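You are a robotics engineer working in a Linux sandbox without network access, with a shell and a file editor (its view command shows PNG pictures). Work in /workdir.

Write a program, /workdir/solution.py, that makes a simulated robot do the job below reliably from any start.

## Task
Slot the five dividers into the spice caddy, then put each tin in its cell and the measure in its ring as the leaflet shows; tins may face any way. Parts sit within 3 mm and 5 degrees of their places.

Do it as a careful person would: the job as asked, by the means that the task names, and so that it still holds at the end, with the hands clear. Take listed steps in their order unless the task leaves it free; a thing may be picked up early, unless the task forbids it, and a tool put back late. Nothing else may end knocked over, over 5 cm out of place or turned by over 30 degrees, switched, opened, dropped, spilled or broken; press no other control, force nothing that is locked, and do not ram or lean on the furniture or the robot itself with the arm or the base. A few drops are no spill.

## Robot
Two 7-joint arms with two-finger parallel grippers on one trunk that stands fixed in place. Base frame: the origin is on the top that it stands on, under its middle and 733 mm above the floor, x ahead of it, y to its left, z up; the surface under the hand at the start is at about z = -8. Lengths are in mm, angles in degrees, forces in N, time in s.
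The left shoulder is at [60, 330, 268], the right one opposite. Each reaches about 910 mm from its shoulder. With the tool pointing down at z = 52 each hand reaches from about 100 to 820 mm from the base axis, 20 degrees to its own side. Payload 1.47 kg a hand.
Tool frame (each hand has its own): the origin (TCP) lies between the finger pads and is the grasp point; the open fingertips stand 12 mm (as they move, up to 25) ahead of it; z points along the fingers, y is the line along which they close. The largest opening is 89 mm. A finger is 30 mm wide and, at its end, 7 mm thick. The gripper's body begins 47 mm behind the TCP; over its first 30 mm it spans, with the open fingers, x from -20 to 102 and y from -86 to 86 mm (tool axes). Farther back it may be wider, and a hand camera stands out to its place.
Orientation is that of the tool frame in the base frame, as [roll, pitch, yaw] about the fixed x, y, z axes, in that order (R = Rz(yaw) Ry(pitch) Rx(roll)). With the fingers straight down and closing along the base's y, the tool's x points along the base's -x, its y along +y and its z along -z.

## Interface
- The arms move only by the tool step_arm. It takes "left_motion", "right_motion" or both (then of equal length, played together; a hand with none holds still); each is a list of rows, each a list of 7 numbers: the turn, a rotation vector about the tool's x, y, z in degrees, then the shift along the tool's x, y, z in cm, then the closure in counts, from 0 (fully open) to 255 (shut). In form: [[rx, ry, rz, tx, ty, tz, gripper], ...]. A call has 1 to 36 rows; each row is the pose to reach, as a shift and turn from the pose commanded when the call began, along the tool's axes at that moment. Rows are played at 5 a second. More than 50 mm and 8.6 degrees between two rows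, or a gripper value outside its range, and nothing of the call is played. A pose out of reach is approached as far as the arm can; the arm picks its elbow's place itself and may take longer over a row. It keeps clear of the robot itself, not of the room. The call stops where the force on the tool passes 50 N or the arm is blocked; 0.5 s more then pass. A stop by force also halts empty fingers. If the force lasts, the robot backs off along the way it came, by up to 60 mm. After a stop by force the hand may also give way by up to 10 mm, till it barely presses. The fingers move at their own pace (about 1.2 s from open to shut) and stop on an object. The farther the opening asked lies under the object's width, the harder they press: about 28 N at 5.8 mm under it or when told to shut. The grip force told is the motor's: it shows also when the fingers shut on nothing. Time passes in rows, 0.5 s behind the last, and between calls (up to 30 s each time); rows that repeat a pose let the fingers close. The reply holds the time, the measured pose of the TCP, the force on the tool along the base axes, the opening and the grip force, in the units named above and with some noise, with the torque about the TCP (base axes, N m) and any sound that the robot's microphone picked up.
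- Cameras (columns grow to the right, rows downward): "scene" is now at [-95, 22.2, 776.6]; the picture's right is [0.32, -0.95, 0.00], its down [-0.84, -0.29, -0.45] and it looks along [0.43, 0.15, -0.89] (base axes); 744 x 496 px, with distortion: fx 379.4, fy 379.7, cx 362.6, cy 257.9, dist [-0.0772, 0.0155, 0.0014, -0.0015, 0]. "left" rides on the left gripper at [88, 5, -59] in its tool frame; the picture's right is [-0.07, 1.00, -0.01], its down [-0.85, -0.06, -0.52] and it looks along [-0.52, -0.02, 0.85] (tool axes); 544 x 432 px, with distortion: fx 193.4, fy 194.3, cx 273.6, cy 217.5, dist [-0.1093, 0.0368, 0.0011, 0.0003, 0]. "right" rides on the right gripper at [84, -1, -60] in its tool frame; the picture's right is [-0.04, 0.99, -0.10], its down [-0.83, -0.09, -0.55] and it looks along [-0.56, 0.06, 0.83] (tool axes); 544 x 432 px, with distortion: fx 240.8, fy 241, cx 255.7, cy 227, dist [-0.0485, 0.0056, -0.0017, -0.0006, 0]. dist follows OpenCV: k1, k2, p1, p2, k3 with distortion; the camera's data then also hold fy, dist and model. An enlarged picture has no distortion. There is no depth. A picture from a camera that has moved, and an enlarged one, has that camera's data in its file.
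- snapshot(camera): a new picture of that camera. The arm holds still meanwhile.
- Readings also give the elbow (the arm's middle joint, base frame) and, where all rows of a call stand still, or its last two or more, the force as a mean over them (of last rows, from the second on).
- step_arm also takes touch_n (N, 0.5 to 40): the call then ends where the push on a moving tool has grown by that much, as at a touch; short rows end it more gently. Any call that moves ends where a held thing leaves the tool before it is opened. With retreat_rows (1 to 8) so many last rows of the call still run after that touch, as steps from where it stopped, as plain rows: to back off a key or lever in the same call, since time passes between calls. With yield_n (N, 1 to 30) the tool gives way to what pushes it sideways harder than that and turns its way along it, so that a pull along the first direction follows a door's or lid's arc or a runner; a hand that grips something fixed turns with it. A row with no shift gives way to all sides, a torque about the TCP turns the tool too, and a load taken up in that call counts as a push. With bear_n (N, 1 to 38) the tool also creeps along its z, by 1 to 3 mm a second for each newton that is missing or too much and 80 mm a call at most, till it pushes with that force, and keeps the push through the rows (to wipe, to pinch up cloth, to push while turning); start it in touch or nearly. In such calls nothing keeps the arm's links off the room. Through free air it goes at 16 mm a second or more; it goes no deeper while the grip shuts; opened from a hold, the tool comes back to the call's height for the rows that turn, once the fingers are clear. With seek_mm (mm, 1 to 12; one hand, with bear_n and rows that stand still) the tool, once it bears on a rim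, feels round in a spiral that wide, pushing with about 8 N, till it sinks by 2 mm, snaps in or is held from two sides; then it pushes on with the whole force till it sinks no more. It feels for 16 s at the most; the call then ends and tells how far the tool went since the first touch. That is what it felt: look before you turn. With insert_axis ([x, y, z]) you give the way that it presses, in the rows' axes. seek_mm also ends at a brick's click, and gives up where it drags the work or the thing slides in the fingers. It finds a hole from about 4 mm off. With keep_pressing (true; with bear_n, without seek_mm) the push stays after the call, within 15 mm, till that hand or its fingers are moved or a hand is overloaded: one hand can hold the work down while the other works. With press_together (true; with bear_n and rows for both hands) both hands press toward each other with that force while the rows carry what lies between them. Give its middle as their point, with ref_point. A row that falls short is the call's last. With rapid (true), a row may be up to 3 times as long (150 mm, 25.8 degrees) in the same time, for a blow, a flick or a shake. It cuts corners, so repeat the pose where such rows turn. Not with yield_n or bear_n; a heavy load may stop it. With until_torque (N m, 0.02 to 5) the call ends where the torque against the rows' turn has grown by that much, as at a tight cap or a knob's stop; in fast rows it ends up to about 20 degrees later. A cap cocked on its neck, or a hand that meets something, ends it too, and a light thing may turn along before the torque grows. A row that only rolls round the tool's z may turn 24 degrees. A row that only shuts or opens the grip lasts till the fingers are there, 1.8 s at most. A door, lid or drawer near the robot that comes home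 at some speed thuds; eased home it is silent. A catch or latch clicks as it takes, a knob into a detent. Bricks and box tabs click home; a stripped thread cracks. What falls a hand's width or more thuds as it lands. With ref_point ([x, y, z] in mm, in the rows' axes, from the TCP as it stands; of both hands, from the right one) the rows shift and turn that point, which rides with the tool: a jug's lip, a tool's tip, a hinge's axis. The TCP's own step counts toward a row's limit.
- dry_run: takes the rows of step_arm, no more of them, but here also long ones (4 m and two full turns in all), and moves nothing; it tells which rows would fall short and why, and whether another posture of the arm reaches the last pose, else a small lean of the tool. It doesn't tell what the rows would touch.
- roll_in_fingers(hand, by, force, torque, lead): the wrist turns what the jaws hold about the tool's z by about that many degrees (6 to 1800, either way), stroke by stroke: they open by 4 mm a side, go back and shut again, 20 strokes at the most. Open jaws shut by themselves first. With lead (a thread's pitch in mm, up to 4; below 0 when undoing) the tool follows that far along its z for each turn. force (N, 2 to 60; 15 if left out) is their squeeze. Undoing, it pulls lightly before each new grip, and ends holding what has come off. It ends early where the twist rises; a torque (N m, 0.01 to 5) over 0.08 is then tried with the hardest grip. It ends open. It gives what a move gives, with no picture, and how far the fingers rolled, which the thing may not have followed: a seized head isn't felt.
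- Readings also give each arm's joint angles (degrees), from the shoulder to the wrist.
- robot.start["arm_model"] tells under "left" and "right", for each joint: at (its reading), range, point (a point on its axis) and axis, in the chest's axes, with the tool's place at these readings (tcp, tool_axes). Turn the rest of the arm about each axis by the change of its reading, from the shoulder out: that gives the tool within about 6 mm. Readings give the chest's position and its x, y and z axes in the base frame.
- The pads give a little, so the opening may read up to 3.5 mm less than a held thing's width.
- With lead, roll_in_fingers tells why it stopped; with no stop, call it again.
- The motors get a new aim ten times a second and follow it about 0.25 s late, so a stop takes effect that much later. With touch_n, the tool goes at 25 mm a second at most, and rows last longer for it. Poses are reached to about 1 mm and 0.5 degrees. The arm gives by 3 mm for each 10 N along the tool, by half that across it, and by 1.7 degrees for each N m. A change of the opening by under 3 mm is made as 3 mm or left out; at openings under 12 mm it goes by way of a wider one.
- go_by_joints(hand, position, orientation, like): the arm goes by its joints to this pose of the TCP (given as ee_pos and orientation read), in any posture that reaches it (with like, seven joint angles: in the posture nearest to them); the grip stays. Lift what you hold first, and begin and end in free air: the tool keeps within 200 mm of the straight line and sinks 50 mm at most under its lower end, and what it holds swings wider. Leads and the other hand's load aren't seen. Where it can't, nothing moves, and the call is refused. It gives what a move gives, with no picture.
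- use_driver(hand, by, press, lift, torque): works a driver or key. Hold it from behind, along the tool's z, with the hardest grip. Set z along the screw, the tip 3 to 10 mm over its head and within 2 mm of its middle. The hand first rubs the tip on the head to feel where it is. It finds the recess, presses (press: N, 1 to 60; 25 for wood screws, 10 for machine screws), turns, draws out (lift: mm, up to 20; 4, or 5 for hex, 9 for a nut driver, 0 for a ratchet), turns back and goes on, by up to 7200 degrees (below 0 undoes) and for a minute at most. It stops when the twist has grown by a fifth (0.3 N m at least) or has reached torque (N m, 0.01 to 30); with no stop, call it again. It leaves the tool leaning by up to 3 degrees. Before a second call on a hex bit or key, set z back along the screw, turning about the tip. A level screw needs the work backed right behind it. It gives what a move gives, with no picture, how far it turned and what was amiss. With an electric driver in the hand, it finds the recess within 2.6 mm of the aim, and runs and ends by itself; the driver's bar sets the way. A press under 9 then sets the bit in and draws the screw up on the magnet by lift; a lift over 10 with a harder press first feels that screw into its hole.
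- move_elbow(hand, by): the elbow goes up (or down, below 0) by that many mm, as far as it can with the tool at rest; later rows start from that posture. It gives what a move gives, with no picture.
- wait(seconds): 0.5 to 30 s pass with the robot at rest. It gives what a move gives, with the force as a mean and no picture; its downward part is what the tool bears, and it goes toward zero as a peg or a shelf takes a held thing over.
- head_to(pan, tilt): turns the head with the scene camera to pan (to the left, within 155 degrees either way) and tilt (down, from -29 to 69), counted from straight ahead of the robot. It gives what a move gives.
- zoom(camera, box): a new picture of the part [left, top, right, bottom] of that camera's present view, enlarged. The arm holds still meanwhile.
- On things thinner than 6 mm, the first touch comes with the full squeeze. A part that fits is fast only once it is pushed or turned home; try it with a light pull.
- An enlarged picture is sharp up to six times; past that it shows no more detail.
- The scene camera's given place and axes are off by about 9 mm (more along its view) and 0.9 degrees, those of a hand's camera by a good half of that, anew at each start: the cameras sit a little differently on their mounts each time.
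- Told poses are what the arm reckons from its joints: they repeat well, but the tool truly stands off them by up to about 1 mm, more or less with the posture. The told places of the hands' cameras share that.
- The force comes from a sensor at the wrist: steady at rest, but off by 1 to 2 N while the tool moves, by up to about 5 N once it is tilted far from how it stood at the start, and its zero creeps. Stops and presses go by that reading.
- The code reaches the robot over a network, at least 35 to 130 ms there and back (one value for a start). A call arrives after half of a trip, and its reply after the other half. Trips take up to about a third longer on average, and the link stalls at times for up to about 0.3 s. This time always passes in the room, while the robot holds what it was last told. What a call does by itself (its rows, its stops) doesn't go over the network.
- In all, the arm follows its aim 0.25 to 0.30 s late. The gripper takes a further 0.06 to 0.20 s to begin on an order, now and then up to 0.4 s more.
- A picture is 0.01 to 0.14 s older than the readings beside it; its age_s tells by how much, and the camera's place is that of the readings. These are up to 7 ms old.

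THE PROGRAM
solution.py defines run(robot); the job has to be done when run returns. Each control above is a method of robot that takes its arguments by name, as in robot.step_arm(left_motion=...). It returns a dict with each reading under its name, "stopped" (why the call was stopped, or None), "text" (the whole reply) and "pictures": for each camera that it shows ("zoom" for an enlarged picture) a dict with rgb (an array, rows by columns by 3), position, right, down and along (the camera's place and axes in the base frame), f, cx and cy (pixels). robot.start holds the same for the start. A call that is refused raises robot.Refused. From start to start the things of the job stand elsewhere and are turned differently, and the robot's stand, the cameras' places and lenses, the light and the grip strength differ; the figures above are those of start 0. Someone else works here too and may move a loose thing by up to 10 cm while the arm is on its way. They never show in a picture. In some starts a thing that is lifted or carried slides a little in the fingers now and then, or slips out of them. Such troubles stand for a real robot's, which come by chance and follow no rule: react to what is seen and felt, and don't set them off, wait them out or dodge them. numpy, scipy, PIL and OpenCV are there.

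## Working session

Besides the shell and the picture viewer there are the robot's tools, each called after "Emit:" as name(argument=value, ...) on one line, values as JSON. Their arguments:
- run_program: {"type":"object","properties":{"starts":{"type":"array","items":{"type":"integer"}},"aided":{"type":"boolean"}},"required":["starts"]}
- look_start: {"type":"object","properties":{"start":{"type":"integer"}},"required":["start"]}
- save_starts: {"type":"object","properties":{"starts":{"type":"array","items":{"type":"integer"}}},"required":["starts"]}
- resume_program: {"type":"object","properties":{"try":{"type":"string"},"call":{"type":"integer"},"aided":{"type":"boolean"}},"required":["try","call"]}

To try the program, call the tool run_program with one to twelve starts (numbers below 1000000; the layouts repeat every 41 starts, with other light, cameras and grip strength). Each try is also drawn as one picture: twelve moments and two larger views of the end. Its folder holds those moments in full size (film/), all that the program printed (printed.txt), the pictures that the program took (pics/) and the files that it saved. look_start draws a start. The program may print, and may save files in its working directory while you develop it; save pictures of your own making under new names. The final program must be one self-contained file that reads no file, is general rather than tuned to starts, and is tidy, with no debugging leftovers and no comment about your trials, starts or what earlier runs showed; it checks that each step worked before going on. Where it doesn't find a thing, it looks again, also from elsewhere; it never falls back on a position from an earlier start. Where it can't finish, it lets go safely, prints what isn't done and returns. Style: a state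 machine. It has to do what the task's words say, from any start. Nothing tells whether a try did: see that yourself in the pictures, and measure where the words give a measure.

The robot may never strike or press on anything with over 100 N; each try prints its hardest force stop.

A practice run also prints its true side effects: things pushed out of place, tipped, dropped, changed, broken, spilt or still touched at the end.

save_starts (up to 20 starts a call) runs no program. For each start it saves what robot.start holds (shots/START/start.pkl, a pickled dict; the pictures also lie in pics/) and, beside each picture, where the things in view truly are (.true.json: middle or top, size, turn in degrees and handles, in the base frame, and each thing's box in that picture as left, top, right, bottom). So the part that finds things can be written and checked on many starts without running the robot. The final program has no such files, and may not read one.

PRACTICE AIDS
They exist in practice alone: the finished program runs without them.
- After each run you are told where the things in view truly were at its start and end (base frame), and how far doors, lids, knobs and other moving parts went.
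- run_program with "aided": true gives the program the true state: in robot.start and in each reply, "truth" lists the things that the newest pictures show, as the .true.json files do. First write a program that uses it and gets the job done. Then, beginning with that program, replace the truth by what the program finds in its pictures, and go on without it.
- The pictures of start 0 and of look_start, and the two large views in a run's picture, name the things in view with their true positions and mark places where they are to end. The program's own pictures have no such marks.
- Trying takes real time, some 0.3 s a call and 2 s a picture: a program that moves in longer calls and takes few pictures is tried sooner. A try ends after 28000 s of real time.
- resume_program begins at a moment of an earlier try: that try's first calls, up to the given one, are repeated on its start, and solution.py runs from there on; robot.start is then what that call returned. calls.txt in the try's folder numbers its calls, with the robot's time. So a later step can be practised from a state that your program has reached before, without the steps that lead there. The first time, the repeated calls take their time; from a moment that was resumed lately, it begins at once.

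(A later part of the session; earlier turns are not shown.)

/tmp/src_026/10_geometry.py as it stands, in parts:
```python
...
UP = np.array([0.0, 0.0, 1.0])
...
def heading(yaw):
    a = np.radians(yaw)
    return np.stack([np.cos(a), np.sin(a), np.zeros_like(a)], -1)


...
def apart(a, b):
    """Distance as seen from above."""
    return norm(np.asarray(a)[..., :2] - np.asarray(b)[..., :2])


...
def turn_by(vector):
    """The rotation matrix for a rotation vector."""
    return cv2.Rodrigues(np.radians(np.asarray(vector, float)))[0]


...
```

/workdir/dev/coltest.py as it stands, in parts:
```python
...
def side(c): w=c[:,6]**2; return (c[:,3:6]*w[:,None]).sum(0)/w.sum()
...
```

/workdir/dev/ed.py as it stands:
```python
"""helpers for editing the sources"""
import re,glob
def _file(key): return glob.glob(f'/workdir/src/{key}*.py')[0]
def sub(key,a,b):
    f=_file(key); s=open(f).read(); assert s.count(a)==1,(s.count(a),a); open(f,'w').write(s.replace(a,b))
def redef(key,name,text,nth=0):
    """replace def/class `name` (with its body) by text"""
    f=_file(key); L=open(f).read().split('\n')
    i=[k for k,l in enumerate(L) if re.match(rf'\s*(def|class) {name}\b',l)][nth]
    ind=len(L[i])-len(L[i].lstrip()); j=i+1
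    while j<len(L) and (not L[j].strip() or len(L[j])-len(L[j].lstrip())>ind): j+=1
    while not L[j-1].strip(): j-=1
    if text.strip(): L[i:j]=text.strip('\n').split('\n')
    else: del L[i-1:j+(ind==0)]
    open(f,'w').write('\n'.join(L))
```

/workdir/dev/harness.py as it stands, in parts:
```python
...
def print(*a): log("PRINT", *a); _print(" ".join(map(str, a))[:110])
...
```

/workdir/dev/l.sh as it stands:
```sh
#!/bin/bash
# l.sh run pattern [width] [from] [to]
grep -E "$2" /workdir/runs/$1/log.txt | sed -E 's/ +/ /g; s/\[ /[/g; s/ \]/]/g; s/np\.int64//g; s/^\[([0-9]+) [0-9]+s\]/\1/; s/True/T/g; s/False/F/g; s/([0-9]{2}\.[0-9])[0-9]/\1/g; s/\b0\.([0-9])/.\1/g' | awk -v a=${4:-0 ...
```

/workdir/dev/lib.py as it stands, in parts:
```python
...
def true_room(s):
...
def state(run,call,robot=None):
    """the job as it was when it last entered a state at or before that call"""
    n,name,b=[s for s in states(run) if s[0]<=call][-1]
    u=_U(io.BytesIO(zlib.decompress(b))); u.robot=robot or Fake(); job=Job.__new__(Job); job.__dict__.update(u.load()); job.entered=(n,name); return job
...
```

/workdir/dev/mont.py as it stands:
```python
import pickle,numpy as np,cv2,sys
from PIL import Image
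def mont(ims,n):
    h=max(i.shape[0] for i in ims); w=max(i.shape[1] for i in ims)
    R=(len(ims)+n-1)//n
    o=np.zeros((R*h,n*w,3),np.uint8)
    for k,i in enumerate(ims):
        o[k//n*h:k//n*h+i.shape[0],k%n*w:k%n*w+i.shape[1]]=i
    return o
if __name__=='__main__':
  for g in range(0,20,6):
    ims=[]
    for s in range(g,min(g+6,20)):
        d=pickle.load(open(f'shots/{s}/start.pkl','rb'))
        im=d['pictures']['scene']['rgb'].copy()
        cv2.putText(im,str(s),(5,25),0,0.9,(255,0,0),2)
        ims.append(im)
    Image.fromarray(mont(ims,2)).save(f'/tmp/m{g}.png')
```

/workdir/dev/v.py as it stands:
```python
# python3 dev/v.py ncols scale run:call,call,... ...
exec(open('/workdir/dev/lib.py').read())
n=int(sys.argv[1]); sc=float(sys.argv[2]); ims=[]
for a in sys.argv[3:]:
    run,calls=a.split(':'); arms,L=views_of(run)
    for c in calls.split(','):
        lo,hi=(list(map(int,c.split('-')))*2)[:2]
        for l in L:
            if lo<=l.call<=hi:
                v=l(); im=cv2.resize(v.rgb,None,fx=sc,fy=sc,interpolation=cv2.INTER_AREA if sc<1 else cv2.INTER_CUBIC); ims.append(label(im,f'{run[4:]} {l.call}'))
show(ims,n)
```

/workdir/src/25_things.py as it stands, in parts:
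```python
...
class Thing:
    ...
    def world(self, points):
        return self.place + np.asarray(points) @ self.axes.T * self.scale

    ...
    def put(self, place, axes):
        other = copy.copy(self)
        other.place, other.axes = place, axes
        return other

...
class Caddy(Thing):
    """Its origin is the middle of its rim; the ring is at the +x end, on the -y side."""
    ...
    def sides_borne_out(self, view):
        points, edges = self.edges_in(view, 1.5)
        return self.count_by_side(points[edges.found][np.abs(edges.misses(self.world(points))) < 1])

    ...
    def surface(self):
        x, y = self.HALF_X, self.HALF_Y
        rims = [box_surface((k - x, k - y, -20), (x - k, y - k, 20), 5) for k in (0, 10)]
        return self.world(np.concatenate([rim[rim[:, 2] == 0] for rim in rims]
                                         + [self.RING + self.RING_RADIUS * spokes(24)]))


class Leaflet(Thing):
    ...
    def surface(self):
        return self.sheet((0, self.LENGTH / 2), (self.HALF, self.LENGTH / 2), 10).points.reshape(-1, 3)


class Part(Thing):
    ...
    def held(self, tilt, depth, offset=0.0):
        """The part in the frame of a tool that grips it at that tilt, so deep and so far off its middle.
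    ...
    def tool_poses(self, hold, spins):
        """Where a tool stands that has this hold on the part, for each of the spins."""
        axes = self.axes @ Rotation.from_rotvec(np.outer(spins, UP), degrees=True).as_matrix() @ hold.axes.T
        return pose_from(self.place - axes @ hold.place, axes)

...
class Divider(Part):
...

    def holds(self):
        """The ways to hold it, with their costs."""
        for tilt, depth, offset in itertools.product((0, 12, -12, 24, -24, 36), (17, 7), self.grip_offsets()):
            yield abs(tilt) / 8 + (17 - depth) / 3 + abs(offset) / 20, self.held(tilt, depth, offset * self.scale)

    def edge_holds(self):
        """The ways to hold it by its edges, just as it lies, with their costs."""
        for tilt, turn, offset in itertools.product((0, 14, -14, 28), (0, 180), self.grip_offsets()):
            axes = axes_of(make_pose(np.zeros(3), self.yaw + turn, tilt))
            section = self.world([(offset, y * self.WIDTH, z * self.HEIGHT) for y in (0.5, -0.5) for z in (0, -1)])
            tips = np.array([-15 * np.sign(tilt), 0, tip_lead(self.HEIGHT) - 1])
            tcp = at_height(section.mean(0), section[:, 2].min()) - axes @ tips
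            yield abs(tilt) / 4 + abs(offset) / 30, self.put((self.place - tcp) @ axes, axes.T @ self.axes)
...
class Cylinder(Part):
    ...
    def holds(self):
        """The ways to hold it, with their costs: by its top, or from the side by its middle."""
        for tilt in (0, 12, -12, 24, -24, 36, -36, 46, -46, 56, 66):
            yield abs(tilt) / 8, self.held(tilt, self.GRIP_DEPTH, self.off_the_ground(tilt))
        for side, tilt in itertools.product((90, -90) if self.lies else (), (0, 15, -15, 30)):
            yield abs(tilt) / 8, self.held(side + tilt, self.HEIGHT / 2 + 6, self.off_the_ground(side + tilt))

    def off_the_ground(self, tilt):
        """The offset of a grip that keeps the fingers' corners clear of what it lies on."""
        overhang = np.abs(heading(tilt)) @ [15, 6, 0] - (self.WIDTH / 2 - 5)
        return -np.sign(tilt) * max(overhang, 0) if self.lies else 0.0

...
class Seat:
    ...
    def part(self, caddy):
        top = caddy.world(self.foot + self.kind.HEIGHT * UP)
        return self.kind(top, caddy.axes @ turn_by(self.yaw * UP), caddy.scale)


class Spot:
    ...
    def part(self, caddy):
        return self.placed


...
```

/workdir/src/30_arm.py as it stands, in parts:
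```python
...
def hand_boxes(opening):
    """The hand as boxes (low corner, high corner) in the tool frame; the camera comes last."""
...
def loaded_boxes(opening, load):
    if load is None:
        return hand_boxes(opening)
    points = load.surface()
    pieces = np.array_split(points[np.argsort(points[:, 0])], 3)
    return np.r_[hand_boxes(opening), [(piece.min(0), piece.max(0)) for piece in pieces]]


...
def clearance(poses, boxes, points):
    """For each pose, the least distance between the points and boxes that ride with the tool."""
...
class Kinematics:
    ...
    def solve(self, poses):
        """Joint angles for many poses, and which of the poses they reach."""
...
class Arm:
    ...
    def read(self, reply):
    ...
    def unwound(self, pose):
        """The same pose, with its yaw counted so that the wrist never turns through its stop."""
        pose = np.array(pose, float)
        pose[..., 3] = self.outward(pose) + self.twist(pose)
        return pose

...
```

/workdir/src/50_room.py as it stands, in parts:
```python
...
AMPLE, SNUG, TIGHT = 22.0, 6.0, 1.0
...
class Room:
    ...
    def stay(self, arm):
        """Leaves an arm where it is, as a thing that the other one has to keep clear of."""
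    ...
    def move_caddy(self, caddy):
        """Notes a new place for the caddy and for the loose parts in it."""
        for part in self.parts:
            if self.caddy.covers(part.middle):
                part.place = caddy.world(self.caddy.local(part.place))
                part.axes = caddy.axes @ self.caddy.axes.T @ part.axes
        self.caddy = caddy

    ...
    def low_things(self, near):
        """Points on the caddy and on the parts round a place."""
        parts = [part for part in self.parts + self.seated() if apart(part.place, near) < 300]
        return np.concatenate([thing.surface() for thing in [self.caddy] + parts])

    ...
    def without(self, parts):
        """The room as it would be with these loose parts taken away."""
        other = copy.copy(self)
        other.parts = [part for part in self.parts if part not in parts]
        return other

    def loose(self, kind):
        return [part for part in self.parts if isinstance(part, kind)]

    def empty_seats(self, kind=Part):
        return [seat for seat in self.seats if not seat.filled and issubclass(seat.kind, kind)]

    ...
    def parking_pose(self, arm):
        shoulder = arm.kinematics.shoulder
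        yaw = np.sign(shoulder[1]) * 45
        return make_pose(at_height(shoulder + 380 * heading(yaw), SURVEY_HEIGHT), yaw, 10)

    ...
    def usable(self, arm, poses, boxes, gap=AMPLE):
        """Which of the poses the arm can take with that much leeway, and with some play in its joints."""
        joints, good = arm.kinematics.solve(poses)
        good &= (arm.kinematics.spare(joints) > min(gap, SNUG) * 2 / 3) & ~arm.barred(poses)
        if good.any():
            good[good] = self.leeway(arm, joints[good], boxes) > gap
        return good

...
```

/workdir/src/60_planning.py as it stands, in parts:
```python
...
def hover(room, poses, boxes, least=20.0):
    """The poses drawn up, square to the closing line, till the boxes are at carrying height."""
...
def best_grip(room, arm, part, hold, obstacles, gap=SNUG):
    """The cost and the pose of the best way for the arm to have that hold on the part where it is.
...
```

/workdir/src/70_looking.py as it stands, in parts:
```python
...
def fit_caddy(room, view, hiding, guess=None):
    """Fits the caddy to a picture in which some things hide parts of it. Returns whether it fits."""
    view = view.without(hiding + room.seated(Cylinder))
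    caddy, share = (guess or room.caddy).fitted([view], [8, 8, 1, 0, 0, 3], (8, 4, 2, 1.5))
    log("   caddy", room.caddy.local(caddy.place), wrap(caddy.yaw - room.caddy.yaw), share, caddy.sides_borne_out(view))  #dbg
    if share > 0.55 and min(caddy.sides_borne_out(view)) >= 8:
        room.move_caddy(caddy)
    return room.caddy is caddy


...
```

```bash
cd /workdir && cat src/30_arm.py
```

```text
# ---------------------------------------------------------------- arms

WIDEST = 88.8
TWIST_LIMIT, SWING_LIMIT = 132.0, 119.0
TOUCH, PUSH = 3.0, 8.0
SLIDE, CLIP_PLAY = 9.0, 3.0


def tip_lead(opening):
    """How far the fingertips stand ahead of the TCP."""
    return np.sqrt(55.0 ** 2 - (opening / 2 - 9.5) ** 2) - 30.0


def hand_boxes(opening):
    """The hand as boxes (low corner, high corner) in the tool frame; the camera comes last."""
    tip, inner = tip_lead(opening), opening / 2
    finger = [((-15, inner, tip - 38), (15, inner + 7, tip)),
              ((-13, inner, tip - 40), (13, inner + 13, tip - 8)),
              ((-14, inner, tip - 52), (14, inner + 24, tip - 39)),
              ((-12, min(inner + 4, 28), -85), (12, 48 + 0.86 * inner, tip - 52))]
    mirrored = [((a[0], -b[1], a[2]), (b[0], -a[1], b[2])) for a, b in finger]
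    body = [((-24, -50, -70), (24, 50, -44)), ((-50, -52, -150), (34, 52, -66)),
            ((-45, -45, -260), (45, 45, -150)), ((30, -22, -115), (106, 22, -50))]
    return np.array(finger + mirrored + body, float)


def loaded_boxes(opening, load):
    if load is None:
        return hand_boxes(opening)
    points = load.surface()
    pieces = np.array_split(points[np.argsort(points[:, 0])], 3)
    return np.r_[hand_boxes(opening), [(piece.min(0), piece.max(0)) for piece in pieces]]


def box_corners(box, margin=0.0):
    return np.array(list(itertools.product(*zip(box[0] - margin, box[1] + margin))))


def clearance(poses, boxes, points):
    """For each pose, the least distance between the points and boxes that ride with the tool."""
    middle, half = boxes.mean(1), (boxes[:, 1] - boxes[:, 0]) / 2
    low, high = boxes[:, 0].min(0) - 40, boxes[:, 1].max(0) + 40
    least = np.full(len(poses), 40.0)
    for i, (pose, axes) in enumerate(zip(poses, axes_of(poses))):
        local = (points - pose[:3]) @ axes
        local = local[np.all((local > low) & (local < high), 1)]
        if len(local):
            out = np.abs(local[:, None] - middle) - half
            least[i] = min(40.0, np.min(norm(np.maximum(out, 0)) + np.minimum(out.max(-1), 0)))
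    return least


def lowest(poses, boxes):
    corners = np.concatenate([box_corners(box) for box in boxes])
    return np.asarray(poses)[..., 2] + (axes_of(poses)[..., 2, :] @ corners.T).min(-1)


def subdivide(start, path, shift, turn):
    """The poses along a path, no farther apart than the given shift and turn."""
    poses = []
    for goal in path:
        change = goal - start
        count = int(max(1, np.ceil(norm(change[:3]) / shift), np.ceil(np.abs(change[3:]).sum() / turn)))
        poses += [start + change * k / count for k in range(1, count + 1)]
        start = goal
    return np.array(poses)


class Kinematics:
    """Postures of one arm with its elbow up."""

    def __init__(self, start, side):
        model = start["arm_model"][side]
        chest, turn = np.array(start["chest position"]), np.array(start["chest axes"])
        self.at = np.array(model["at"])
        self.points = np.array(model["point"]) @ turn + chest
        self.axes = unit(np.array(model["axis"]) @ turn)
        self.tcp = np.array(model["tcp"]) @ turn + chest
        self.tool = Rotation.from_matrix((np.array(model["tool_axes"]) @ turn).T).as_matrix()
        self.limits = np.array(model["range"]).T + [[2], [-2]]
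        self.limits[0, [1, 3]] = -52, 28
        self.shoulder = self.points[0]

    def forward(self, joints):
        """Joint places, joint axes, TCPs and tool axes for many sets of joint angles."""
        turn, shift = np.tile(np.eye(3), (len(joints), 1, 1)), np.zeros((len(joints), 3))
        places, axes = [], []
        for point, axis, angles in zip(self.points, self.axes, np.radians(joints - self.at).T):
            places.append(turn @ point + shift)
            axes.append(turn @ axis)
            turn = turn @ Rotation.from_rotvec(angles[:, None] * axis).as_matrix()
            shift = places[-1] - turn @ point
        return np.stack(places, 1), np.stack(axes, 1), turn @ self.tcp + shift, turn @ self.tool

    def poses(self, joints):
        return pose_from(*self.forward(joints)[2:])

    def solve(self, poses):
        """Joint angles for many poses, and which of the poses they reach."""
        poses = np.asarray(poses)
        goal, sense = axes_of(poses), np.sign(self.axes[0, 2])
        outward = bearing(poses[:, :3] - self.shoulder)
        twist = wrap(poses[:, 3] - outward)
        joints = np.zeros((len(poses), 7)) + [0, 15, 0, 110, 0, 55, 0]
        joints[:, 0], joints[:, 6] = sense * outward, -sense * twist
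        freedom = np.array([1, 1, 0.05, 1, 1, 1, 1])
        for _ in range(30):
            places, axes, tcp, tool = self.forward(joints)
            miss = np.c_[poses[:, :3] - tcp, 200 * Rotation.from_matrix(goal @ tool.transpose(0, 2, 1)).as_rotvec()]
            if np.abs(miss).max() < 0.05:
                break
            rates = np.concatenate([np.cross(axes, tcp[:, None] - places), 200 * axes], 2) * freedom[:, None]
            damping = (10 + 40 * norm(miss))[:, None, None] * np.eye(7)
            step = np.linalg.solve(rates @ rates.transpose(0, 2, 1) + damping, rates @ miss[..., None])
            step = np.degrees(step[..., 0]) * freedom
            joints = np.clip(joints + step / np.maximum(1, np.abs(step).max(1) / 15)[:, None], *self.limits)
        return joints, (norm(miss) < 1.0) & (np.abs(joints[:, 6]) < 165)

    def spare(self, joints):
        """By how much each posture stays within the range in which the arm works well."""
        return np.c_[joints - self.limits[0], self.limits[1] - joints,
                     [SWING_LIMIT, TWIST_LIMIT] - np.abs(joints[:, [0, 6]])].min(1)

    def balls(self, joints):
        """Middles and radii of balls that enclose the arm from its elbow to its wrist."""
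        places, axes, _, _ = self.forward(joints)
        elbow, wrist = places[:, 3], places[:, 5]
        back = axes[:, 4] * np.sign(np.sum(axes[:, 4] * (elbow - wrist), 1))[:, None]
        middles = [elbow, places[:, 6]] + [wrist + back * k for k in (0, 60, 120, 180, 240, 300)]
        return np.stack(middles, 1), np.array([90.0, 50, 70, 70, 60, 55, 55, 60])


class Arm:
    """One arm with its gripper and camera. It keeps track of the pose last commanded."""

    def __init__(self, robot, side):
        self.robot, self.side = robot, side
        self.kinematics = Kinematics(robot.start, side)
        self.zero = np.zeros((2, 3))
        self.read(robot.start)
        self.aim = self.pose.copy()
        self.closure = 0.0
        self.mount, self.tint, self.drift = np.zeros(6), np.ones(3), np.zeros(3)
        self.unreached = np.zeros((0, 6))
        self.lens = View(robot.start["pictures"][side])
        self.lens_place = (self.lens.place - self.pose[:3]) @ axes_of(self.pose)
        self.lens_axes = axes_of(self.pose).T @ self.lens.axes
        self.load = None

    def read(self, reply):
        def reading(name):
            return np.array(reply[f"{self.side}_{name}"], float)

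        axes = Rotation.from_euler("xyz", reading("orientation"), degrees=True).as_matrix()
        self.pose = self.unwound(pose_from(reading("ee_pos"), axes))
        self.force, self.moment = reading("wrist_force") - self.zero[0], reading("moment") - self.zero[1]
        self.opening, self.joints = float(reading("grip_width")), reading("joint angles")
        self.stopped = reply.get("stopped")

    def outward(self, point):
        return bearing(np.asarray(point)[..., :3] - self.kinematics.shoulder)

    def twist(self, pose):
        return wrap(np.asarray(pose)[..., 3] - self.outward(pose))

    def unwound(self, pose):
        """The same pose, with its yaw counted so that the wrist never turns through its stop."""
        pose = np.array(pose, float)
        pose[..., 3] = self.outward(pose) + self.twist(pose)
        return pose

    def rows(self, poses):
        start = axes_of(self.aim)
        turns = Rotation.from_matrix(start.T @ axes_of(poses)).as_rotvec(degrees=True)
        return np.c_[turns, (poses[:, :3] - self.aim[:3]) @ start / 10, np.full(len(poses), self.closure)].tolist()

    def follow(self, path, pace=40.0, **options):
        """Moves along the path at pace mm a row. Returns whether it came to its end unstopped."""
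        poses = subdivide(self.aim, self.unwound(path), pace, 7.5)
        poses = np.r_[poses, poses[-1:]]
        for part in np.array_split(poses, (len(poses) + 21) // 22):
            self.read(self.robot.step_arm(**{f"{self.side}_motion": self.rows(part)}, **options))
            if self.stopped:
                log("  stopped", self.side, self.stopped[:150], self.pose, self.force)  #dbg
                line = subdivide(self.aim, np.r_[[self.aim], part], 0.1, 0.1)
                self.aim = self.pose + np.clip(min(line - self.pose, key=norm), -0.7, 0.7)
                break
            self.aim = part[-1]
        if norm(self.pose - self.aim) > 8:
            log("  FELL SHORT", self.side, self.aim, self.pose, self.joints)  #dbg
            self.aim = self.pose.copy()
            return False
        return not self.stopped

    def move(self, *path, pace=40.0):
        if not self.follow(path, pace):
            raise Trouble(f"the {self.side} arm did not get where it was sent")

    def feel_down(self, height, doubt, push=TOUCH):
        """Lowers the TCP gently to about that height. Returns where it touched, or None."""
        for z, pace in ((height + doubt, 3.0), (height - doubt, 1.0)):
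            if z < self.aim[2] and not self.follow([at_height(self.aim, z)], pace, touch_n=push):
                return self.pose[2]
        return None

    def tare(self):
        """Takes the present force and moment as those of a hand that touches nothing."""
        self.rest()
        self.zero = self.zero + np.array([self.force, self.moment])
        self.force, self.moment = np.zeros((2, 3))

    def caught(self):
        """Whether something holds the load up."""
        return bool(self.stopped) or self.force[2] > 1.5 or norm(self.moment[:2]) > 0.22

    def jiggle(self, goal, radius):
        """Goes to a pose close by, in two level loops."""
        start = self.aim
        loops = [shifted(start + share * (self.unwound(goal) - start), radius * heading(720 * share))
                 for share in np.arange(0, 1, 1 / 12)]
        self.follow(loops + [goal], 1.5 + radius / 3, touch_n=PUSH)

    def give_way(self):
        """Yields to what pushes the load sideways or twists it."""
        if norm(self.force[:2]) > 1.5 or abs(self.moment[2]) > 0.15:
            self.move(self.aim + np.r_[0.4 * np.clip(self.force[:2], -4, 4), 0, np.clip(2 * self.moment[2], -1, 1), 0, 0])

    def work_down(self, height, slip, doubt=2.0):
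        """Lowers the load till it stands firm. Returns whether the TCP is then at about that height.

        Where it catches higher up than the doubt allows, it is jiggled. If it then still stands
        firm, it may have slid down in the fingers, by slip at the most.
        """
        radius = 0.0
        for _ in range(24):
            log("   work", radius, not self.stopped, self.pose[2] - height, (self.force @ axes_of(self.pose)).round(1), self.moment @ axes_of(self.pose))  #dbg
            above, step = self.pose[2] - height, 3 if radius else 8
            if (self.stopped or self.force[2] > PUSH) and above < (slip if radius else doubt):
                return True
            radius = radius + 1.8 if self.caught() and above > doubt else 0.0
            if above < -SLIDE or radius > 6:
                return 0 < above < slip
            self.give_way()
            if radius:
                self.jiggle(shifted(self.aim, (-1 if self.force[2] > 1.5 else -2.5) * UP), radius)
            else:
                self.follow([shifted(self.aim, -step * UP)], 1.5, touch_n=PUSH)
        return False

    def ease_down(self, height):
        """Lowers the load in short steps till it stands. Returns whether the TCP is then at about that height."""
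        while not self.caught() and self.aim[2] > height - SLIDE:
            self.follow([shifted(self.aim, -1.5 * UP)])
            log("   ease", self.pose[2] - height, (self.force @ axes_of(self.pose)).round(1))  #dbg
        return self.caught() and self.pose[2] < height + SLIDE

    def swing(self, pose, joints):
        """Goes to the pose by the joints. Returns False if the robot finds no way."""
        angles = Rotation.from_matrix(axes_of(pose)).as_euler("xyz", degrees=True)
        try:
            self.read(self.robot.go_by_joints(hand=self.side, position=pose[:3].tolist(),
                                              orientation=angles.tolist(), like=joints.tolist()))
        except self.robot.Refused:
            return False
        self.aim = self.unwound(pose)
        if self.stopped or norm(self.pose - self.aim) > 5:
            log("  swing stopped", self.stopped, self.pose, self.aim)  #dbg
            self.aim = self.pose.copy()
            raise Trouble(f"the {self.side} arm was stopped on its way")
        if np.abs(self.joints - joints).max() > 10: log("  POSTURE", self.joints, joints)  #dbg
        return True

    def sweep(self, pose, joints):
        """Swings with all joints in step. The robot keeps to that way only if it bulges little, so it goes by halves."""
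        halfway = (self.joints + joints) / 2
        middle = self.kinematics.poses(halfway[None])[0]
        bulge = middle[:3] - (self.pose[:3] + pose[:3]) / 2
        if norm(bulge) < 140 and bulge[2] > -35 or norm(self.pose[:3] - pose[:3]) < 100:
            return self.swing(pose, joints)
        return self.sweep(middle, halfway) and self.sweep(pose, joints)

    def bar(self, pose):
        self.unreached = np.r_[self.unreached, [self.unwound(pose)]]

    def barred(self, poses):
        """Which of the poses lie close to one to which there was no way."""
        return np.any(norm(self.unwound(poses)[:, None] - self.unreached) < 20, 1)

    def boxes(self):
        return loaded_boxes(self.opening, self.load)

    def carried(self):
        """The load, which is kept in the tool's frame, as it hangs in the room."""
        axes = axes_of(self.pose)
        return self.load.put(self.pose[:3] + axes @ self.load.place, axes @ self.load.axes)

    def note_load(self, part):
        axes = axes_of(self.pose)
        self.load = part.put((part.place - self.pose[:3]) @ axes, axes.T @ part.axes)

    def has(self, hold):
        """Whether the shut fingers stand as far apart as they should with that hold."""
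        return max(hold.span - 4.5, 1.0) < self.opening < hold.span + 2

    def grip(self, opening):
        closure = float(np.clip((WIDEST - opening) / WIDEST * 255, 0, 255))
        if closure != self.closure:
            self.closure = closure
            self.read(self.robot.step_arm(**{f"{self.side}_motion": self.rows(np.array([self.aim] * 2))}))

    def let_go(self):
        """Opens the fingers round the load, once they no longer press it down."""
        if self.force[2] > TOUCH:
            self.move(shifted(self.aim, 0.25 * min(self.force[2], 12) * UP))
        self.grip(self.load.opening)
        self.load = None

    def rest(self):
        self.read(self.robot.wait(seconds=0.5))

    def camera_at(self, pose):
        """The view, without a new picture, that the hand's camera has at a pose."""
        view = copy.copy(self.lens)
        view.told_place = pose[:3] + axes_of(pose) @ self.lens_place
        view.told_axes = axes_of(pose) @ self.lens_axes
        view.remount(self.mount)
        return view

    def previews(self, poses):
        """Such views for many poses, with the fingers and their load masked."""
        free = self.without_hand(self.camera_at(self.pose)).without([self.carried()] if self.load else []).free
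        for pose in poses:
            view = self.camera_at(pose)
            view.free = free
            yield view

    def camera_pose(self, place, yaw, tilt):
        """The pose that puts the hand's camera at a place."""
        pose = make_pose(place, yaw, tilt)
        return shifted(pose, -axes_of(pose) @ self.lens_place)

    def look(self, points=None):
        """A picture, enlarged round the points where they fill only a part of it."""
        picture = None
        if points is not None:
            size = np.array(self.lens.rgb.shape[1::-1], float)
            pixels = np.clip(self.camera_at(self.pose).project(np.reshape(points, (-1, 3))), 0, size)
            low, high = pixels.min(0), pixels.max(0)
            share = max(np.max((high - low) / size), 1 / 6)
            if share < 0.85:
                low = np.clip((low + high - share * size) / 2, 0, size * (1 - share))
                box = np.floor(np.r_[low, low + share * size]).tolist()
                picture = self.robot.zoom(camera=self.side, box=box)["pictures"]["zoom"]
        if picture is None:
            picture = self.robot.snapshot(camera=self.side)["pictures"][self.side]
        return self.without_hand(View(picture, self.mount, self.tint))

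    def without_hand(self, view):
        view, margin = view.without([]), 2.0 if self.mount.any() else 6.0
        for box in hand_boxes(self.opening)[:-2]:
            view.hide(self.pose[:3] + np.maximum(box_corners(box, margin), [-99, -99, -85]) @ axes_of(self.pose).T)
        return view
```

```bash
cd /workdir && cat > /tmp/a.py <<'E'
exec(open('/workdir/dev/lib.py').read())
job=state('037_start77',681); room=job.room; print(job.entered)
print(room.caddy.place,room.caddy.yaw,room.caddy.world(Caddy.RING),room.table)
m=room.loose(Measure)[0]; print(m.place)
seat=room.empty_seats()[0]; end=seat.part(room.caddy)
for arm in room.arms:
  print(arm.side,arm.kinematics.shoulder, len(arm.bars) if hasattr(arm,'bars') else None)
  for cost,hold in m.holds():
    a=best_grip(room,arm,m,hold,room.without([m]).low_things(m.place)); b=best_grip(room,arm,end,hold,room.without([m]).low_things(end.place))
    poses=arm.unwound(end.tool_poses(hold,end.SPINS)); j,g=arm.kinematics.solve(poses); hand=hand_boxes(hold.opening)
    u=room.usable(arm,poses,hand,SNUG)
    print(round(cost,1),round(a[0],1),round(b[0],1),g.sum(),u.sum(), clearance(poses[u],hand,room.low_things(end.place)).max() if u.any() else None, b[1])
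E
python3 /tmp/a.py; ls runs/037_start77
```

```text
(681, 'recover')
[299.53 211.76  32.71] 176.80123785646327 [160.14 277.15  17.85] -3.7136401953475584
[197.98 519.88  38.31]
left [ 60.   330.02 268.  ] None
0.0 inf inf 0 0 None None
1.5 4.1 inf 0 0 None None
1.5 0.4 inf 0 0 None None
3.0 inf inf 1 0 None None
3.0 0.4 inf 11 0 None None
4.5 inf inf 6 0 None None
4.5 0.4 inf 22 17 -2.017118064667063 None
5.8 inf inf 2 0 None None
5.8 0.4 inf 28 21 -2.0716460637292275 None
7.0 inf inf 0 0 None None
8.2 inf inf 0 0 None None
right [  60.2  -329.98  268.  ] None
0.0 inf inf 44 0 None None
1.5 inf inf 43 0 None None
1.5 inf inf 45 0 None None
3.0 inf inf 42 0 None None
3.0 inf inf 41 13 -0.5706750166141745 None
4.5 inf inf 33 0 None None
4.5 inf inf 30 15 -2.017118064667063 None
5.8 inf inf 31 9 -0.39719464791391346 None
5.8 inf inf 26 13 -14.677386320216513 None
7.0 inf inf 29 4 -2.2738868553914706 None
8.2 inf inf 27 0 None None
calls.txt
film
film.png
log.txt
pics
printed.txt
rec.pkl
solution.py
states.pkl
```

```bash
cd /workdir && cat > /tmp/a.py <<'E'
exec(open('/workdir/dev/lib.py').read())
job=state('037_start77',681); room=job.room
m=room.loose(Measure)[0]
seat=room.empty_seats()[0]; end=seat.part(room.caddy)
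obs=room.without([m]).low_things(end.place)
for arm in room.arms:
  for depth in (14,11,9):
   for tilt in ((-24,-28,-32,-36,-41,-46) if arm.side=='left' else (-24,-30,40,46,52)):
    hold=m.held(tilt,depth)
    a=best_grip(room,arm,m,hold,room.without([m]).low_things(m.place)); b=best_grip(room,arm,end,hold,obs)
    poses=arm.unwound(end.tool_poses(hold,end.SPINS)); hand=hand_boxes(hold.opening); loaded=loaded_boxes(hold.opening,hold)
    u=room.usable(arm,poses,hand,SNUG); h=room.usable(arm,hover(room,poses,loaded),loaded,SNUG)
    if not u.any(): continue
    c=clearance(poses[u],hand,obs); p=poses[u][c.argmax()]
    print(arm.side,depth,tilt,round(a[0],1),round(b[0],1),u.sum(),(u&h).sum(),p.round(),[round(clearance([p],hand[i:i+1],obs)[0]) for i in range(12)], None if b[1] is None else b[1].round())
E
python3 /tmp/a.py; ls runs/037_start77/film
```

```text
left 14 -28 0.4 inf 4 4 [168. 272.  56. -33. -28.  -0.] [9, 16, 26, 28, -3, 2, 2, 15, 24, 38, 40, -7] None
left 14 -32 0.4 inf 12 12 [167. 270.  55. -48. -32.  -0.] [9, 17, 28, 32, -2, -3, 1, 13, 20, 34, 40, -3] None
left 14 -36 0.4 inf 17 17 [171. 281.  54.  19. -36.  -0.] [-2, 0, -1, 10, 8, 12, 22, 27, 16, 29, 40, 0] None
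left 14 -41 0.4 inf 20 20 [ 158.  265.   53. -101.  -41.   -0.] [7, 15, 40, 40, -2, 0, 4, 7, 11, 24, 40, 11] None
left 14 -46 0.4 inf 21 21 [ 158.  264.   52. -101.  -46.   -0.] [7, 14, 39, 40, -2, -1, 2, 4, 6, 16, 40, 10] None
left 11 -28 0.4 inf 4 4 [168. 272.  59. -33. -28.  -0.] [12, 17, 28, 30, -1, 3, 5, 18, 27, 40, 40, -4] None
left 11 -32 0.4 inf 12 12 [167. 270.  58. -48. -32.  -0.] [12, 20, 30, 33, -1, -3, 4, 16, 23, 37, 40, -3] None
left 11 -36 0.4 25.2 17 17 [171. 281.  57.  19. -36.  -0.] [0, 2, 1, 13, 11, 14, 23, 28, 19, 32, 40, 0] [171. 281.  57.  19. -36.  -0.]
left 11 -41 0.4 inf 20 20 [ 158.  265.   56. -101.  -41.   -0.] [10, 18, 40, 40, -2, 3, 5, 10, 14, 27, 40, 11] None
left 11 -46 0.4 inf 21 21 [ 158.  264.   55. -101.  -46.   -0.] [10, 17, 40, 40, -2, 2, 3, 6, 9, 19, 40, 10] None
left 9 -28 0.4 inf 4 4 [168. 273.  61. -26. -28.  -0.] [13, 15, 25, 29, 0, 7, 8, 20, 29, 40, 40, -3] None
left 9 -32 0.4 inf 12 12 [167. 270.  60. -48. -32.  -0.] [14, 22, 31, 34, 0, -2, 6, 18, 25, 39, 40, -3] None
left 9 -36 0.4 22.3 17 17 [171. 281.  59.  19. -36.  -0.] [0, 3, 3, 15, 13, 15, 23, 29, 21, 34, 40, 0] [171. 281.  59.  19. -36.  -0.]
left 9 -41 0.4 inf 20 20 [ 158.  265.   58. -101.  -41.   -0.] [12, 20, 40, 40, -2, 4, 6, 12, 16, 28, 40, 12] None
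left 9 -46 0.4 inf 21 21 [ 158.  264.   57. -101.  -46.   -0.] [12, 19, 40, 40, -2, 4, 4, 8, 11, 21, 40, 10] None
right 14 -24 inf inf 13 0 [168. 277.  56.  -3. -24.  -0.] [4, 6, 14, 17, 4, 6, 14, 21, 27, 40, 40, -1] None
right 14 -30 inf inf 17 0 [169. 280.  56.  19. -30.  -0.] [-2, 2, 3, 14, 9, 13, 24, 29, 22, 36, 40, 0] None
right 14 40 inf inf 8 0 [172. 276.  54. 177.  40.  -0.] [3, 5, 5, 10, 3, 5, 5, 8, 13, 13, 40, 40] None
right 14 46 inf inf 9 0 [161. 264.  52.  94.  46.  -0.] [0, 1, 2, 4, 7, 14, 37, 40, 6, 5, 40, 40] None
right 14 52 inf inf 3 0 [157. 263.  51.  79.  52.  -0.] [-2, -1, 2, -1, 7, 13, 37, 40, 0, -2, 40, 40] None
right 11 -24 inf inf 12 0 [168. 276.  59. -11. -24.  -0.] [7, 10, 18, 23, 3, 6, 12, 21, 30, 40, 40, 2] None
right 11 -30 inf inf 17 0 [169. 280.  59.  19. -30.  -0.] [0, 5, 5, 17, 12, 14, 25, 31, 25, 39, 40, 1] None
right 11 40 inf inf 7 0 [172. 276.  57. 177.  40.  -0.] [5, 7, 7, 13, 5, 7, 6, 11, 15, 16, 40, 40] None
right 11 46 inf inf 10 0 [173. 275.  55. 169.  46.  -0.] [3, 4, 1, 6, 6, 8, 4, 6, 9, 6, 40, 40] None
right 11 52 inf inf 3 0 [157. 263.  54.  79.  52.  -0.] [-2, 1, 1, 2, 9, 16, 39, 40, 3, -1, 40, 40] None
right 9 -24 inf inf 12 0 [168. 277.  61.  -3. -24.  -0.] [6, 9, 16, 22, 6, 9, 16, 25, 32, 40, 40, 4] None
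right 9 -30 inf inf 17 0 [169. 281.  61.  27. -30.  -0.] [0, 3, 7, 19, 14, 18, 30, 36, 27, 40, 40, 15] None
right 9 40 inf inf 6 0 [172. 276.  59. 177.  40.  -0.] [6, 8, 8, 14, 6, 8, 7, 13, 17, 18, 40, 40] None
right 9 46 inf inf 10 0 [173. 275.  57. 169.  46.  -0.] [4, 3, 1, 8, 8, 10, 5, 8, 11, 8, 40, 40] None
right 9 52 inf inf 3 0 [161. 262.  56.  94.  52.  -0.] [0, 3, 2, 4, 11, 18, 38, 40, 5, 0, 40, 40] None
00_0s.png
01_37s.png
02_73s.png
03_109s.png
04_216s.png
05_300s.png
06_415s.png
07_576s.png
08_793s.png
09_934s.png
10_1097s.png
11_1273s.png
```

View /workdir/runs/037_start77/film.png

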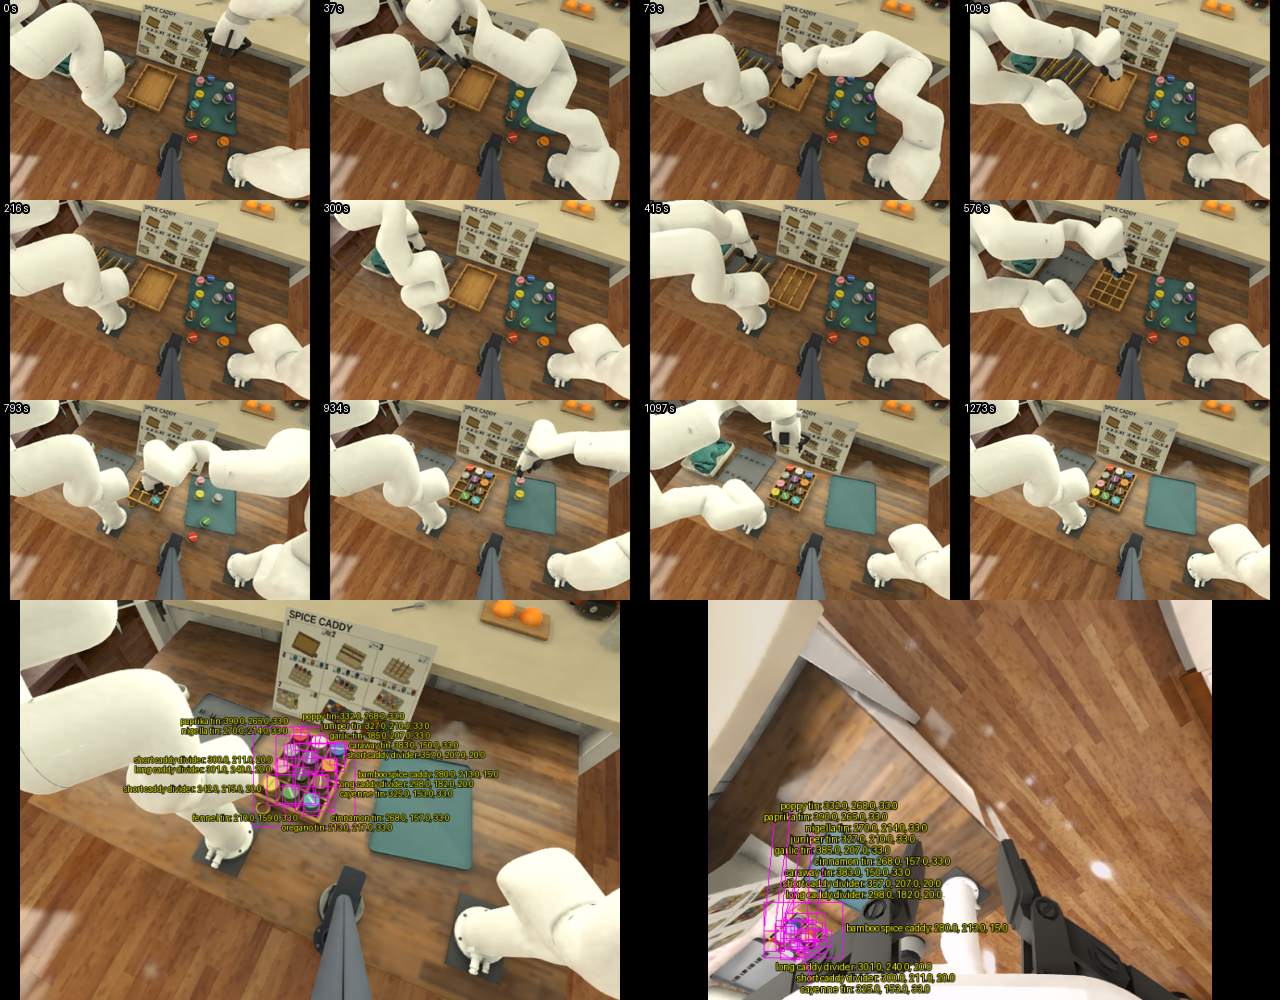

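```bash
cd /workdir && cat > dev/reach.py <<'E'
exec(open('/workdir/dev/lib.py').read())
log=lambda *a:None
def prepared(s):
    room=true_room(s)
    for arm in room.arms:
        p=room.parking_pose(arm); arm.pose=arm.aim=p; arm.joints=arm.kinematics.solve([p])[0][0]; room.stay(arm)
    return room
def moves(room,n,seed):
    rng=np.random.default_rng(seed); c0=room.caddy; yield c0; k=0
    others=np.concatenate([p.surface() for p in room.parts]); tall=np.concatenate(room.stand+[room.leaflet.surface()]); tall=tall[tall[:,2]<room.table+50]
    for _ in range(2000):
        c=c0.put(c0.place+rng.uniform(20,100)*heading(rng.uniform(0,360)),c0.axes@turn_by(UP*rng.uniform(-10,10)))
        t=cKDTree(c.surface()[:,:2])
        if t.query(others[:,:2])[0].min()>25 and t.query(tall[:,:2])[0].min()>12:
            yield c; k+=1
            if k==n: return
if __name__=='__main__':
  for s in map(int,sys.argv[2:]):
    room=prepared(s); parts=room.parts; out=[]
    for c in list(moves(room,7,s)):
        room.caddy=c; room.parts=[]
        i=int(sys.argv[1])
        for k,seat in enumerate(room.seats): seat.filled=seat.step<room.seats[i].step or seat.step==room.seats[i].step and k!=i
        end=room.seats[i].part(c); obs=room.low_things(end.place); r=[]
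        for arm in room.arms:
            best=np.inf
            for cost,hold in sorted(end.holds(),key=lambda h:h[0]):
                if cost>=best: break
                best=min(best,cost+best_grip(room,arm,end,hold,obs)[0])
            r.append('%.0f'%best)
        out.append('%d:%s'%(min(apart(end.place,a.kinematics.shoulder) for a in room.arms),'/'.join(r)))
    print(s,' '.join(out),flush=True)
E
(time python3 dev/reach.py 17 0 1 3 5 6 11 13 > /tmp/r1 &) ; python3 dev/reach.py 17 16 22 26 32 33 36 > /tmp/r2; sleep 15; cat /tmp/r1 /tmp/r2
```

```text
0 458:2/3 476:3/3 491:3/3 412:2/3 462:2/3 381:2/3 406:2/3 436:2/3
1 166:12/5 160:18/6 179:16/5 222:5/34 164:11/10 103:36/inf 175:14/21 217:5/34
3 256:5/6 238:5/6 227:5/6 252:6/6 251:6/5 289:5/5 293:5/6 170:25/6
5 483:4/4 468:5/4 412:2/3 407:2/3 448:3/4 438:2/3 505:5/4 502:4/5
6 397:3/4 366:3/4 441:3/4 353:3/5 408:4/4 402:4/4 309:3/4 407:3/4
11 387:4/4 373:4/4 395:4/4 397:4/4 332:4/4 364:4/4 378:4/4 365:4/4
13 197:12/5 115:20/inf 194:16/6 169:20/8 165:27/34 208:17/5 177:21/7 102:36/inf
16 147:32/29 153:30/29 179:24/6 106:38/inf 141:inf/inf 122:41/inf 181:26/5 170:29/11
22 326:3/3 280:3/3 315:3/3 255:4/3 367:3/3 337:3/3 387:3/3 247:4/3
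26 277:4/5 252:4/4 254:4/4 224:5/4 264:5/4 275:4/4 223:4/5 311:4/4
32 373:4/5 368:4/4 376:4/6 382:4/6 418:6/5 391:4/5 382:4/5 402:4/24
33 214:5/26 153:30/13 182:28/6 144:29/30 254:5/29 224:5/34 170:27/inf 173:13/inf
36 113:inf/inf 128:31/inf 114:inf/inf 149:21/34 156:28/29 106:33/inf 167:22/14 163:17/17
real	0m57.694s
user	0m57.059s
sys	0m0.183s
```

```bash
cd /workdir && cat > /tmp/a.py <<'E'
__name__='x'
exec(open('/workdir/dev/reach.py').read())
for s,ks in ((36,(0,2,5)),(16,(3,4,5)),(1,(5,))):
    room=prepared(s); M=list(moves(room,7,s))
    for k in ks:
        c=M[k]; room.caddy=c; room.parts=[]
        for seat in room.seats[:17]: seat.filled=True
        end=room.seats[17].part(c); obs=room.low_things(end.place); R=[]
        for arm in room.arms:
          for tilt,depth,off in itertools.product((-24,-30,-36,-41,-46,24,36,46),(14,10),(0,7,-7)):
            hold=end.held(tilt,depth,off); cost,p=best_grip(room,arm,end,hold,obs)
            if p is not None: R.append((round(cost),arm.side[0],tilt,depth,off,round(clearance([p],hand_boxes(hold.opening),obs)[0])))
        R.sort(); print(s,k,R[:5],[r for r in R if r[3]==14][:3],[r for r in R if r[4]==0][:2])
E
python3 /tmp/a.py
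```

```text
36 0 [(15, 'l', -36, 10, -7, 2), (20, 'l', -36, 14, -7, 1), (22, 'l', -36, 10, 0, 0), (27, 'l', -41, 10, -7, 0), (33, 'l', -36, 10, 7, -1)] [(20, 'l', -36, 14, -7, 1), (33, 'l', -36, 14, 7, -1)] [(22, 'l', -36, 10, 0, 0)]
36 2 [(10, 'l', -36, 10, -7, 2), (15, 'l', -36, 14, -7, 1), (16, 'r', -24, 10, 7, 1), (21, 'l', -36, 10, 0, 0), (25, 'l', -41, 10, -7, 0)] [(15, 'l', -36, 14, -7, 1), (33, 'l', -41, 14, 7, 0), (34, 'l', -46, 14, 7, -1)] [(21, 'l', -36, 10, 0, 0), (25, 'l', -41, 10, 0, 0)]
36 5 [(10, 'l', -36, 10, 7, 3), (11, 'l', -41, 10, 7, 4), (16, 'l', -41, 14, 7, 4), (17, 'l', -41, 10, 0, 1), (18, 'l', -36, 14, 7, 2)] [(16, 'l', -41, 14, 7, 4), (18, 'l', -36, 14, 7, 2), (26, 'l', -41, 14, 0, 1)] [(17, 'l', -41, 10, 0, 1), (23, 'l', -36, 10, 0, 1)]
16 3 [(29, 'l', -36, 10, 7, 0), (31, 'l', -41, 10, 7, 0), (31, 'l', -36, 14, 7, -1), (32, 'l', -36, 10, 0, -1), (33, 'l', -41, 14, 7, 0)] [(31, 'l', -36, 14, 7, -1), (33, 'l', -41, 14, 7, 0), (33, 'l', -36, 14, 0, -1)] [(32, 'l', -36, 10, 0, -1), (33, 'l', -36, 14, 0, -1)]
16 4 [(14, 'r', -24, 10, 7, 1), (15, 'l', -36, 10, -7, 1), (15, 'l', -24, 10, -7, 2), (16, 'l', -24, 10, 0, 1), (17, 'l', -24, 10, 7, 1)] [(20, 'l', -36, 14, -7, 0), (26, 'l', -24, 14, 7, 0), (30, 'l', -36, 14, 7, 1)] [(16, 'l', -24, 10, 0, 1), (19, 'l', -36, 10, 0, 0)]
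16 5 [(20, 'l', -41, 10, 7, 5), (24, 'l', -41, 14, 7, 2), (25, 'l', -30, 10, 7, 0), (28, 'l', -41, 10, 0, 2), (28, 'l', -36, 14, 7, 1)] [(24, 'l', -41, 14, 7, 2), (28, 'l', -36, 14, 7, 1), (32, 'l', -36, 14, -7, -1)] [(28, 'l', -41, 10, 0, 2), (34, 'l', -36, 10, 0, -1)]
1 5 [(7, 'l', -36, 10, -7, 3), (15, 'l', -36, 10, 0, 1), (16, 'l', -46, 10, 7, 1), (16, 'l', -41, 10, 7, 1), (16, 'l', -36, 14, -7, 1)] [(16, 'l', -36, 14, -7, 1), (18, 'l', -41, 14, 7, 1), (18, 'l', -36, 14, 7, 1)] [(15, 'l', -36, 10, 0, 1), (26, 'l', -46, 10, 0, 0)]
```

```bash
cd /workdir && cat > /tmp/e.py <<'E'
exec(open('/workdir/dev/ed.py').read())
redef('25','holds','''
    def holds(self):
        """The ways to hold it, with their costs: by its top, from the side by its middle, or by its very rim."""
        for tilt in (0, 12, -12, 24, -24, 36, -36, 46, -46, 56, 66):
            yield abs(tilt) / 8, self.held(tilt, self.GRIP_DEPTH, self.off_the_ground(tilt))
        if self.lies:
            for side, tilt in itertools.product((90, -90), (0, 15, -15, 30)):
                yield abs(tilt) / 8, self.held(side + tilt, self.HEIGHT / 2 + 6, self.off_the_ground(side + tilt))
        else:
            for tilt, (rise, offset) in itertools.product((-24, -36, -42), ((4, -7), (4, 0), (0, 7))):
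                yield 6 + (offset - tilt) / 8, self.held(tilt, self.GRIP_DEPTH - rise, offset)
''',1)
sub('70','''    if share > 0.55 and min(caddy.sides_borne_out(view)) >= 8:
        room.move_caddy(caddy)
    return room.caddy is caddy
''','''    fits = share > 0.55 and min(caddy.sides_borne_out(view)) >= 8
    if fits:
        room.move_caddy(caddy)
    return fits
''')
E
python3 /tmp/e.py; dev/l.sh 037_start76 "." 170 160 260 | head -70; python3 dev/v.py 3 1 037_start76:171,194,189,190 2>&1 | tail -1
```

```text
163 close [.03 .22 -1.44] .01 1.0
163 grasp 
166 grip 6.3 6.22 [.06 -.38 .29 -.17 .11 .1] [-.1 .2 -.3]
168 carry 
171 caddy [0. 0. 0.] .0 .0 ((0), (1))
172 slot_in 
176 dip -2 0 3 T [-1.4 .3 -3.5] [-.02 .18 .02]
179 dip .5 0 3 T [-1.8 .6 -4.] [-.02 .22 .04]
182 dip -4.5 0 3 T [.7 -.6 -2.9] [-.03 .21 -.03]
185 dip -2 1.5 3 T [-.2 0. -1.8] [-.01 .14 -.01]
188 dip -2 -1.5 3 T [.4 -.3 -1.9] [-.01 .15 -.03]
189 TROUBLE the long divider did not find its slot
189 recover 
194 caddy [0. 0. 0.] .0 .0 ((0), (0))
194 put_back 
197 work .0 T 18.6 [.8 -.1 -2.] [-.01 -.27 -0.]
198 work 1.8 T 17.1 [.2 .1 .3] [.01 -.04 -0.]
199 work .0 T 14.4 [-.1 -.1 .1] [-.02 0. .02]
200 work .0 T 8.09 [0. .2 -2.9] [-.01 .05 -.01]
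201 work 1.8 T 7.59 [.7 .5 -5.3] [-.05 .03 -.01]
203 work 3.6 T 7.59 [.1 1.6 -7.] [-.08 .09 0.]
206 work 5.4 T 7.29 [.3 1.5 -6.5] [-.04 .2 0.]
206 TROUBLE the long divider does not go back into its clips
206 recover 
211 caddy [0. 0. 0.] .0 .0 ((0), (0))
211 put_back 
214 work .0 T 18.6 [-0. -.2 -.2] [-.01 -.02 0.]
215 work .0 T 10.6 [-0. -.1 -.1] [0. 0. 0.]
216 stopped right stopped in row 7 (right hand): the force on the tool changed by as much as was asked; the commanded pose now lies on the row's line, as far along as t [
216 work .0 F 7.39 [-.2 -.3 -1.3] [.03 -0. -.01]
217 work 1.8 T 7.29 [.5 .6 -4.2] [-.04 .18 .02]
219 work 3.6 T 7.19 [.1 1.5 -5.8] [-.06 .13 .02]
221 work 5.4 T 6.89 [.3 1.5 -7.6] [-.03 .18 -.03]
221 TROUBLE the long divider does not go back into its clips
221 recover 
226 caddy [0. 0. 0.] .0 .0 ((0), (0))
226 put_back 
229 work .0 T 18.7 [0. .2 0.] [.01 -.01 -0.]
230 work .0 T 10.0 [-.1 .2 .1] [.02 .02 -.01]
231 stopped right stopped in row 7 (right hand): the force on the tool changed by as much as was asked; the commanded pose now lies on the row's line, as far along as t [
231 work .0 F 7.09 [-.2 .2 -.9] [.02 .11 -.02]
232 work 1.8 T 6.99 [-.7 .6 -4.9] [.03 -.08 -.01]
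234 work 3.6 T 6.69 [.5 1.7 -5.7] [-.03 .08 .01]
236 stopped right stopped in row 13 (right hand): the force on the tool changed by as much as was asked; the commanded pose now lies on the row's line, as far along as [5
236 work 5.4 F 6.69 [-.6 .4 -1.1] [.03 .19 .01]
236 TROUBLE the long divider does not go back into its clips
236 recover 
241 caddy [0. 0. 0.] .0 .0 ((0), (0))
241 put_back 
244 work .0 T 18.4 [-.2 -.3 -.1] [-.04 .05 .01]
245 work .0 T 10.3 [-.2 -.3 -0.] [-.06 .04 -0.]
246 stopped right stopped in row 7 (right hand): the force on the tool changed by as much as was asked; the commanded pose now lies on the row's line, as far along as t [
246 work .0 F 6.59 [-.3 -.3 -.9] [-.04 -.08 .02]
247 work 1.8 T 6.69 [-.5 0. -5.1] [-.06 -.19 -0.]
249 work 3.6 T 6.49 [.6 1.3 -6.] [-.08 -.05 -0.]
251 work 5.4 T 6.29 [.2 1.4 -8.] [-.09 .02 .01]
251 TROUBLE the long divider does not go back into its clips
251 recover 
256 caddy [0. 0. 0.] .0 .0 ((0), (0))
256 put_back 
259 work .0 T 17.6 [.2 -0. .3] [.02 -.02 .01]
260 work .0 T 10.0 [-.1 0. .1] [.01 .04 .01]
```

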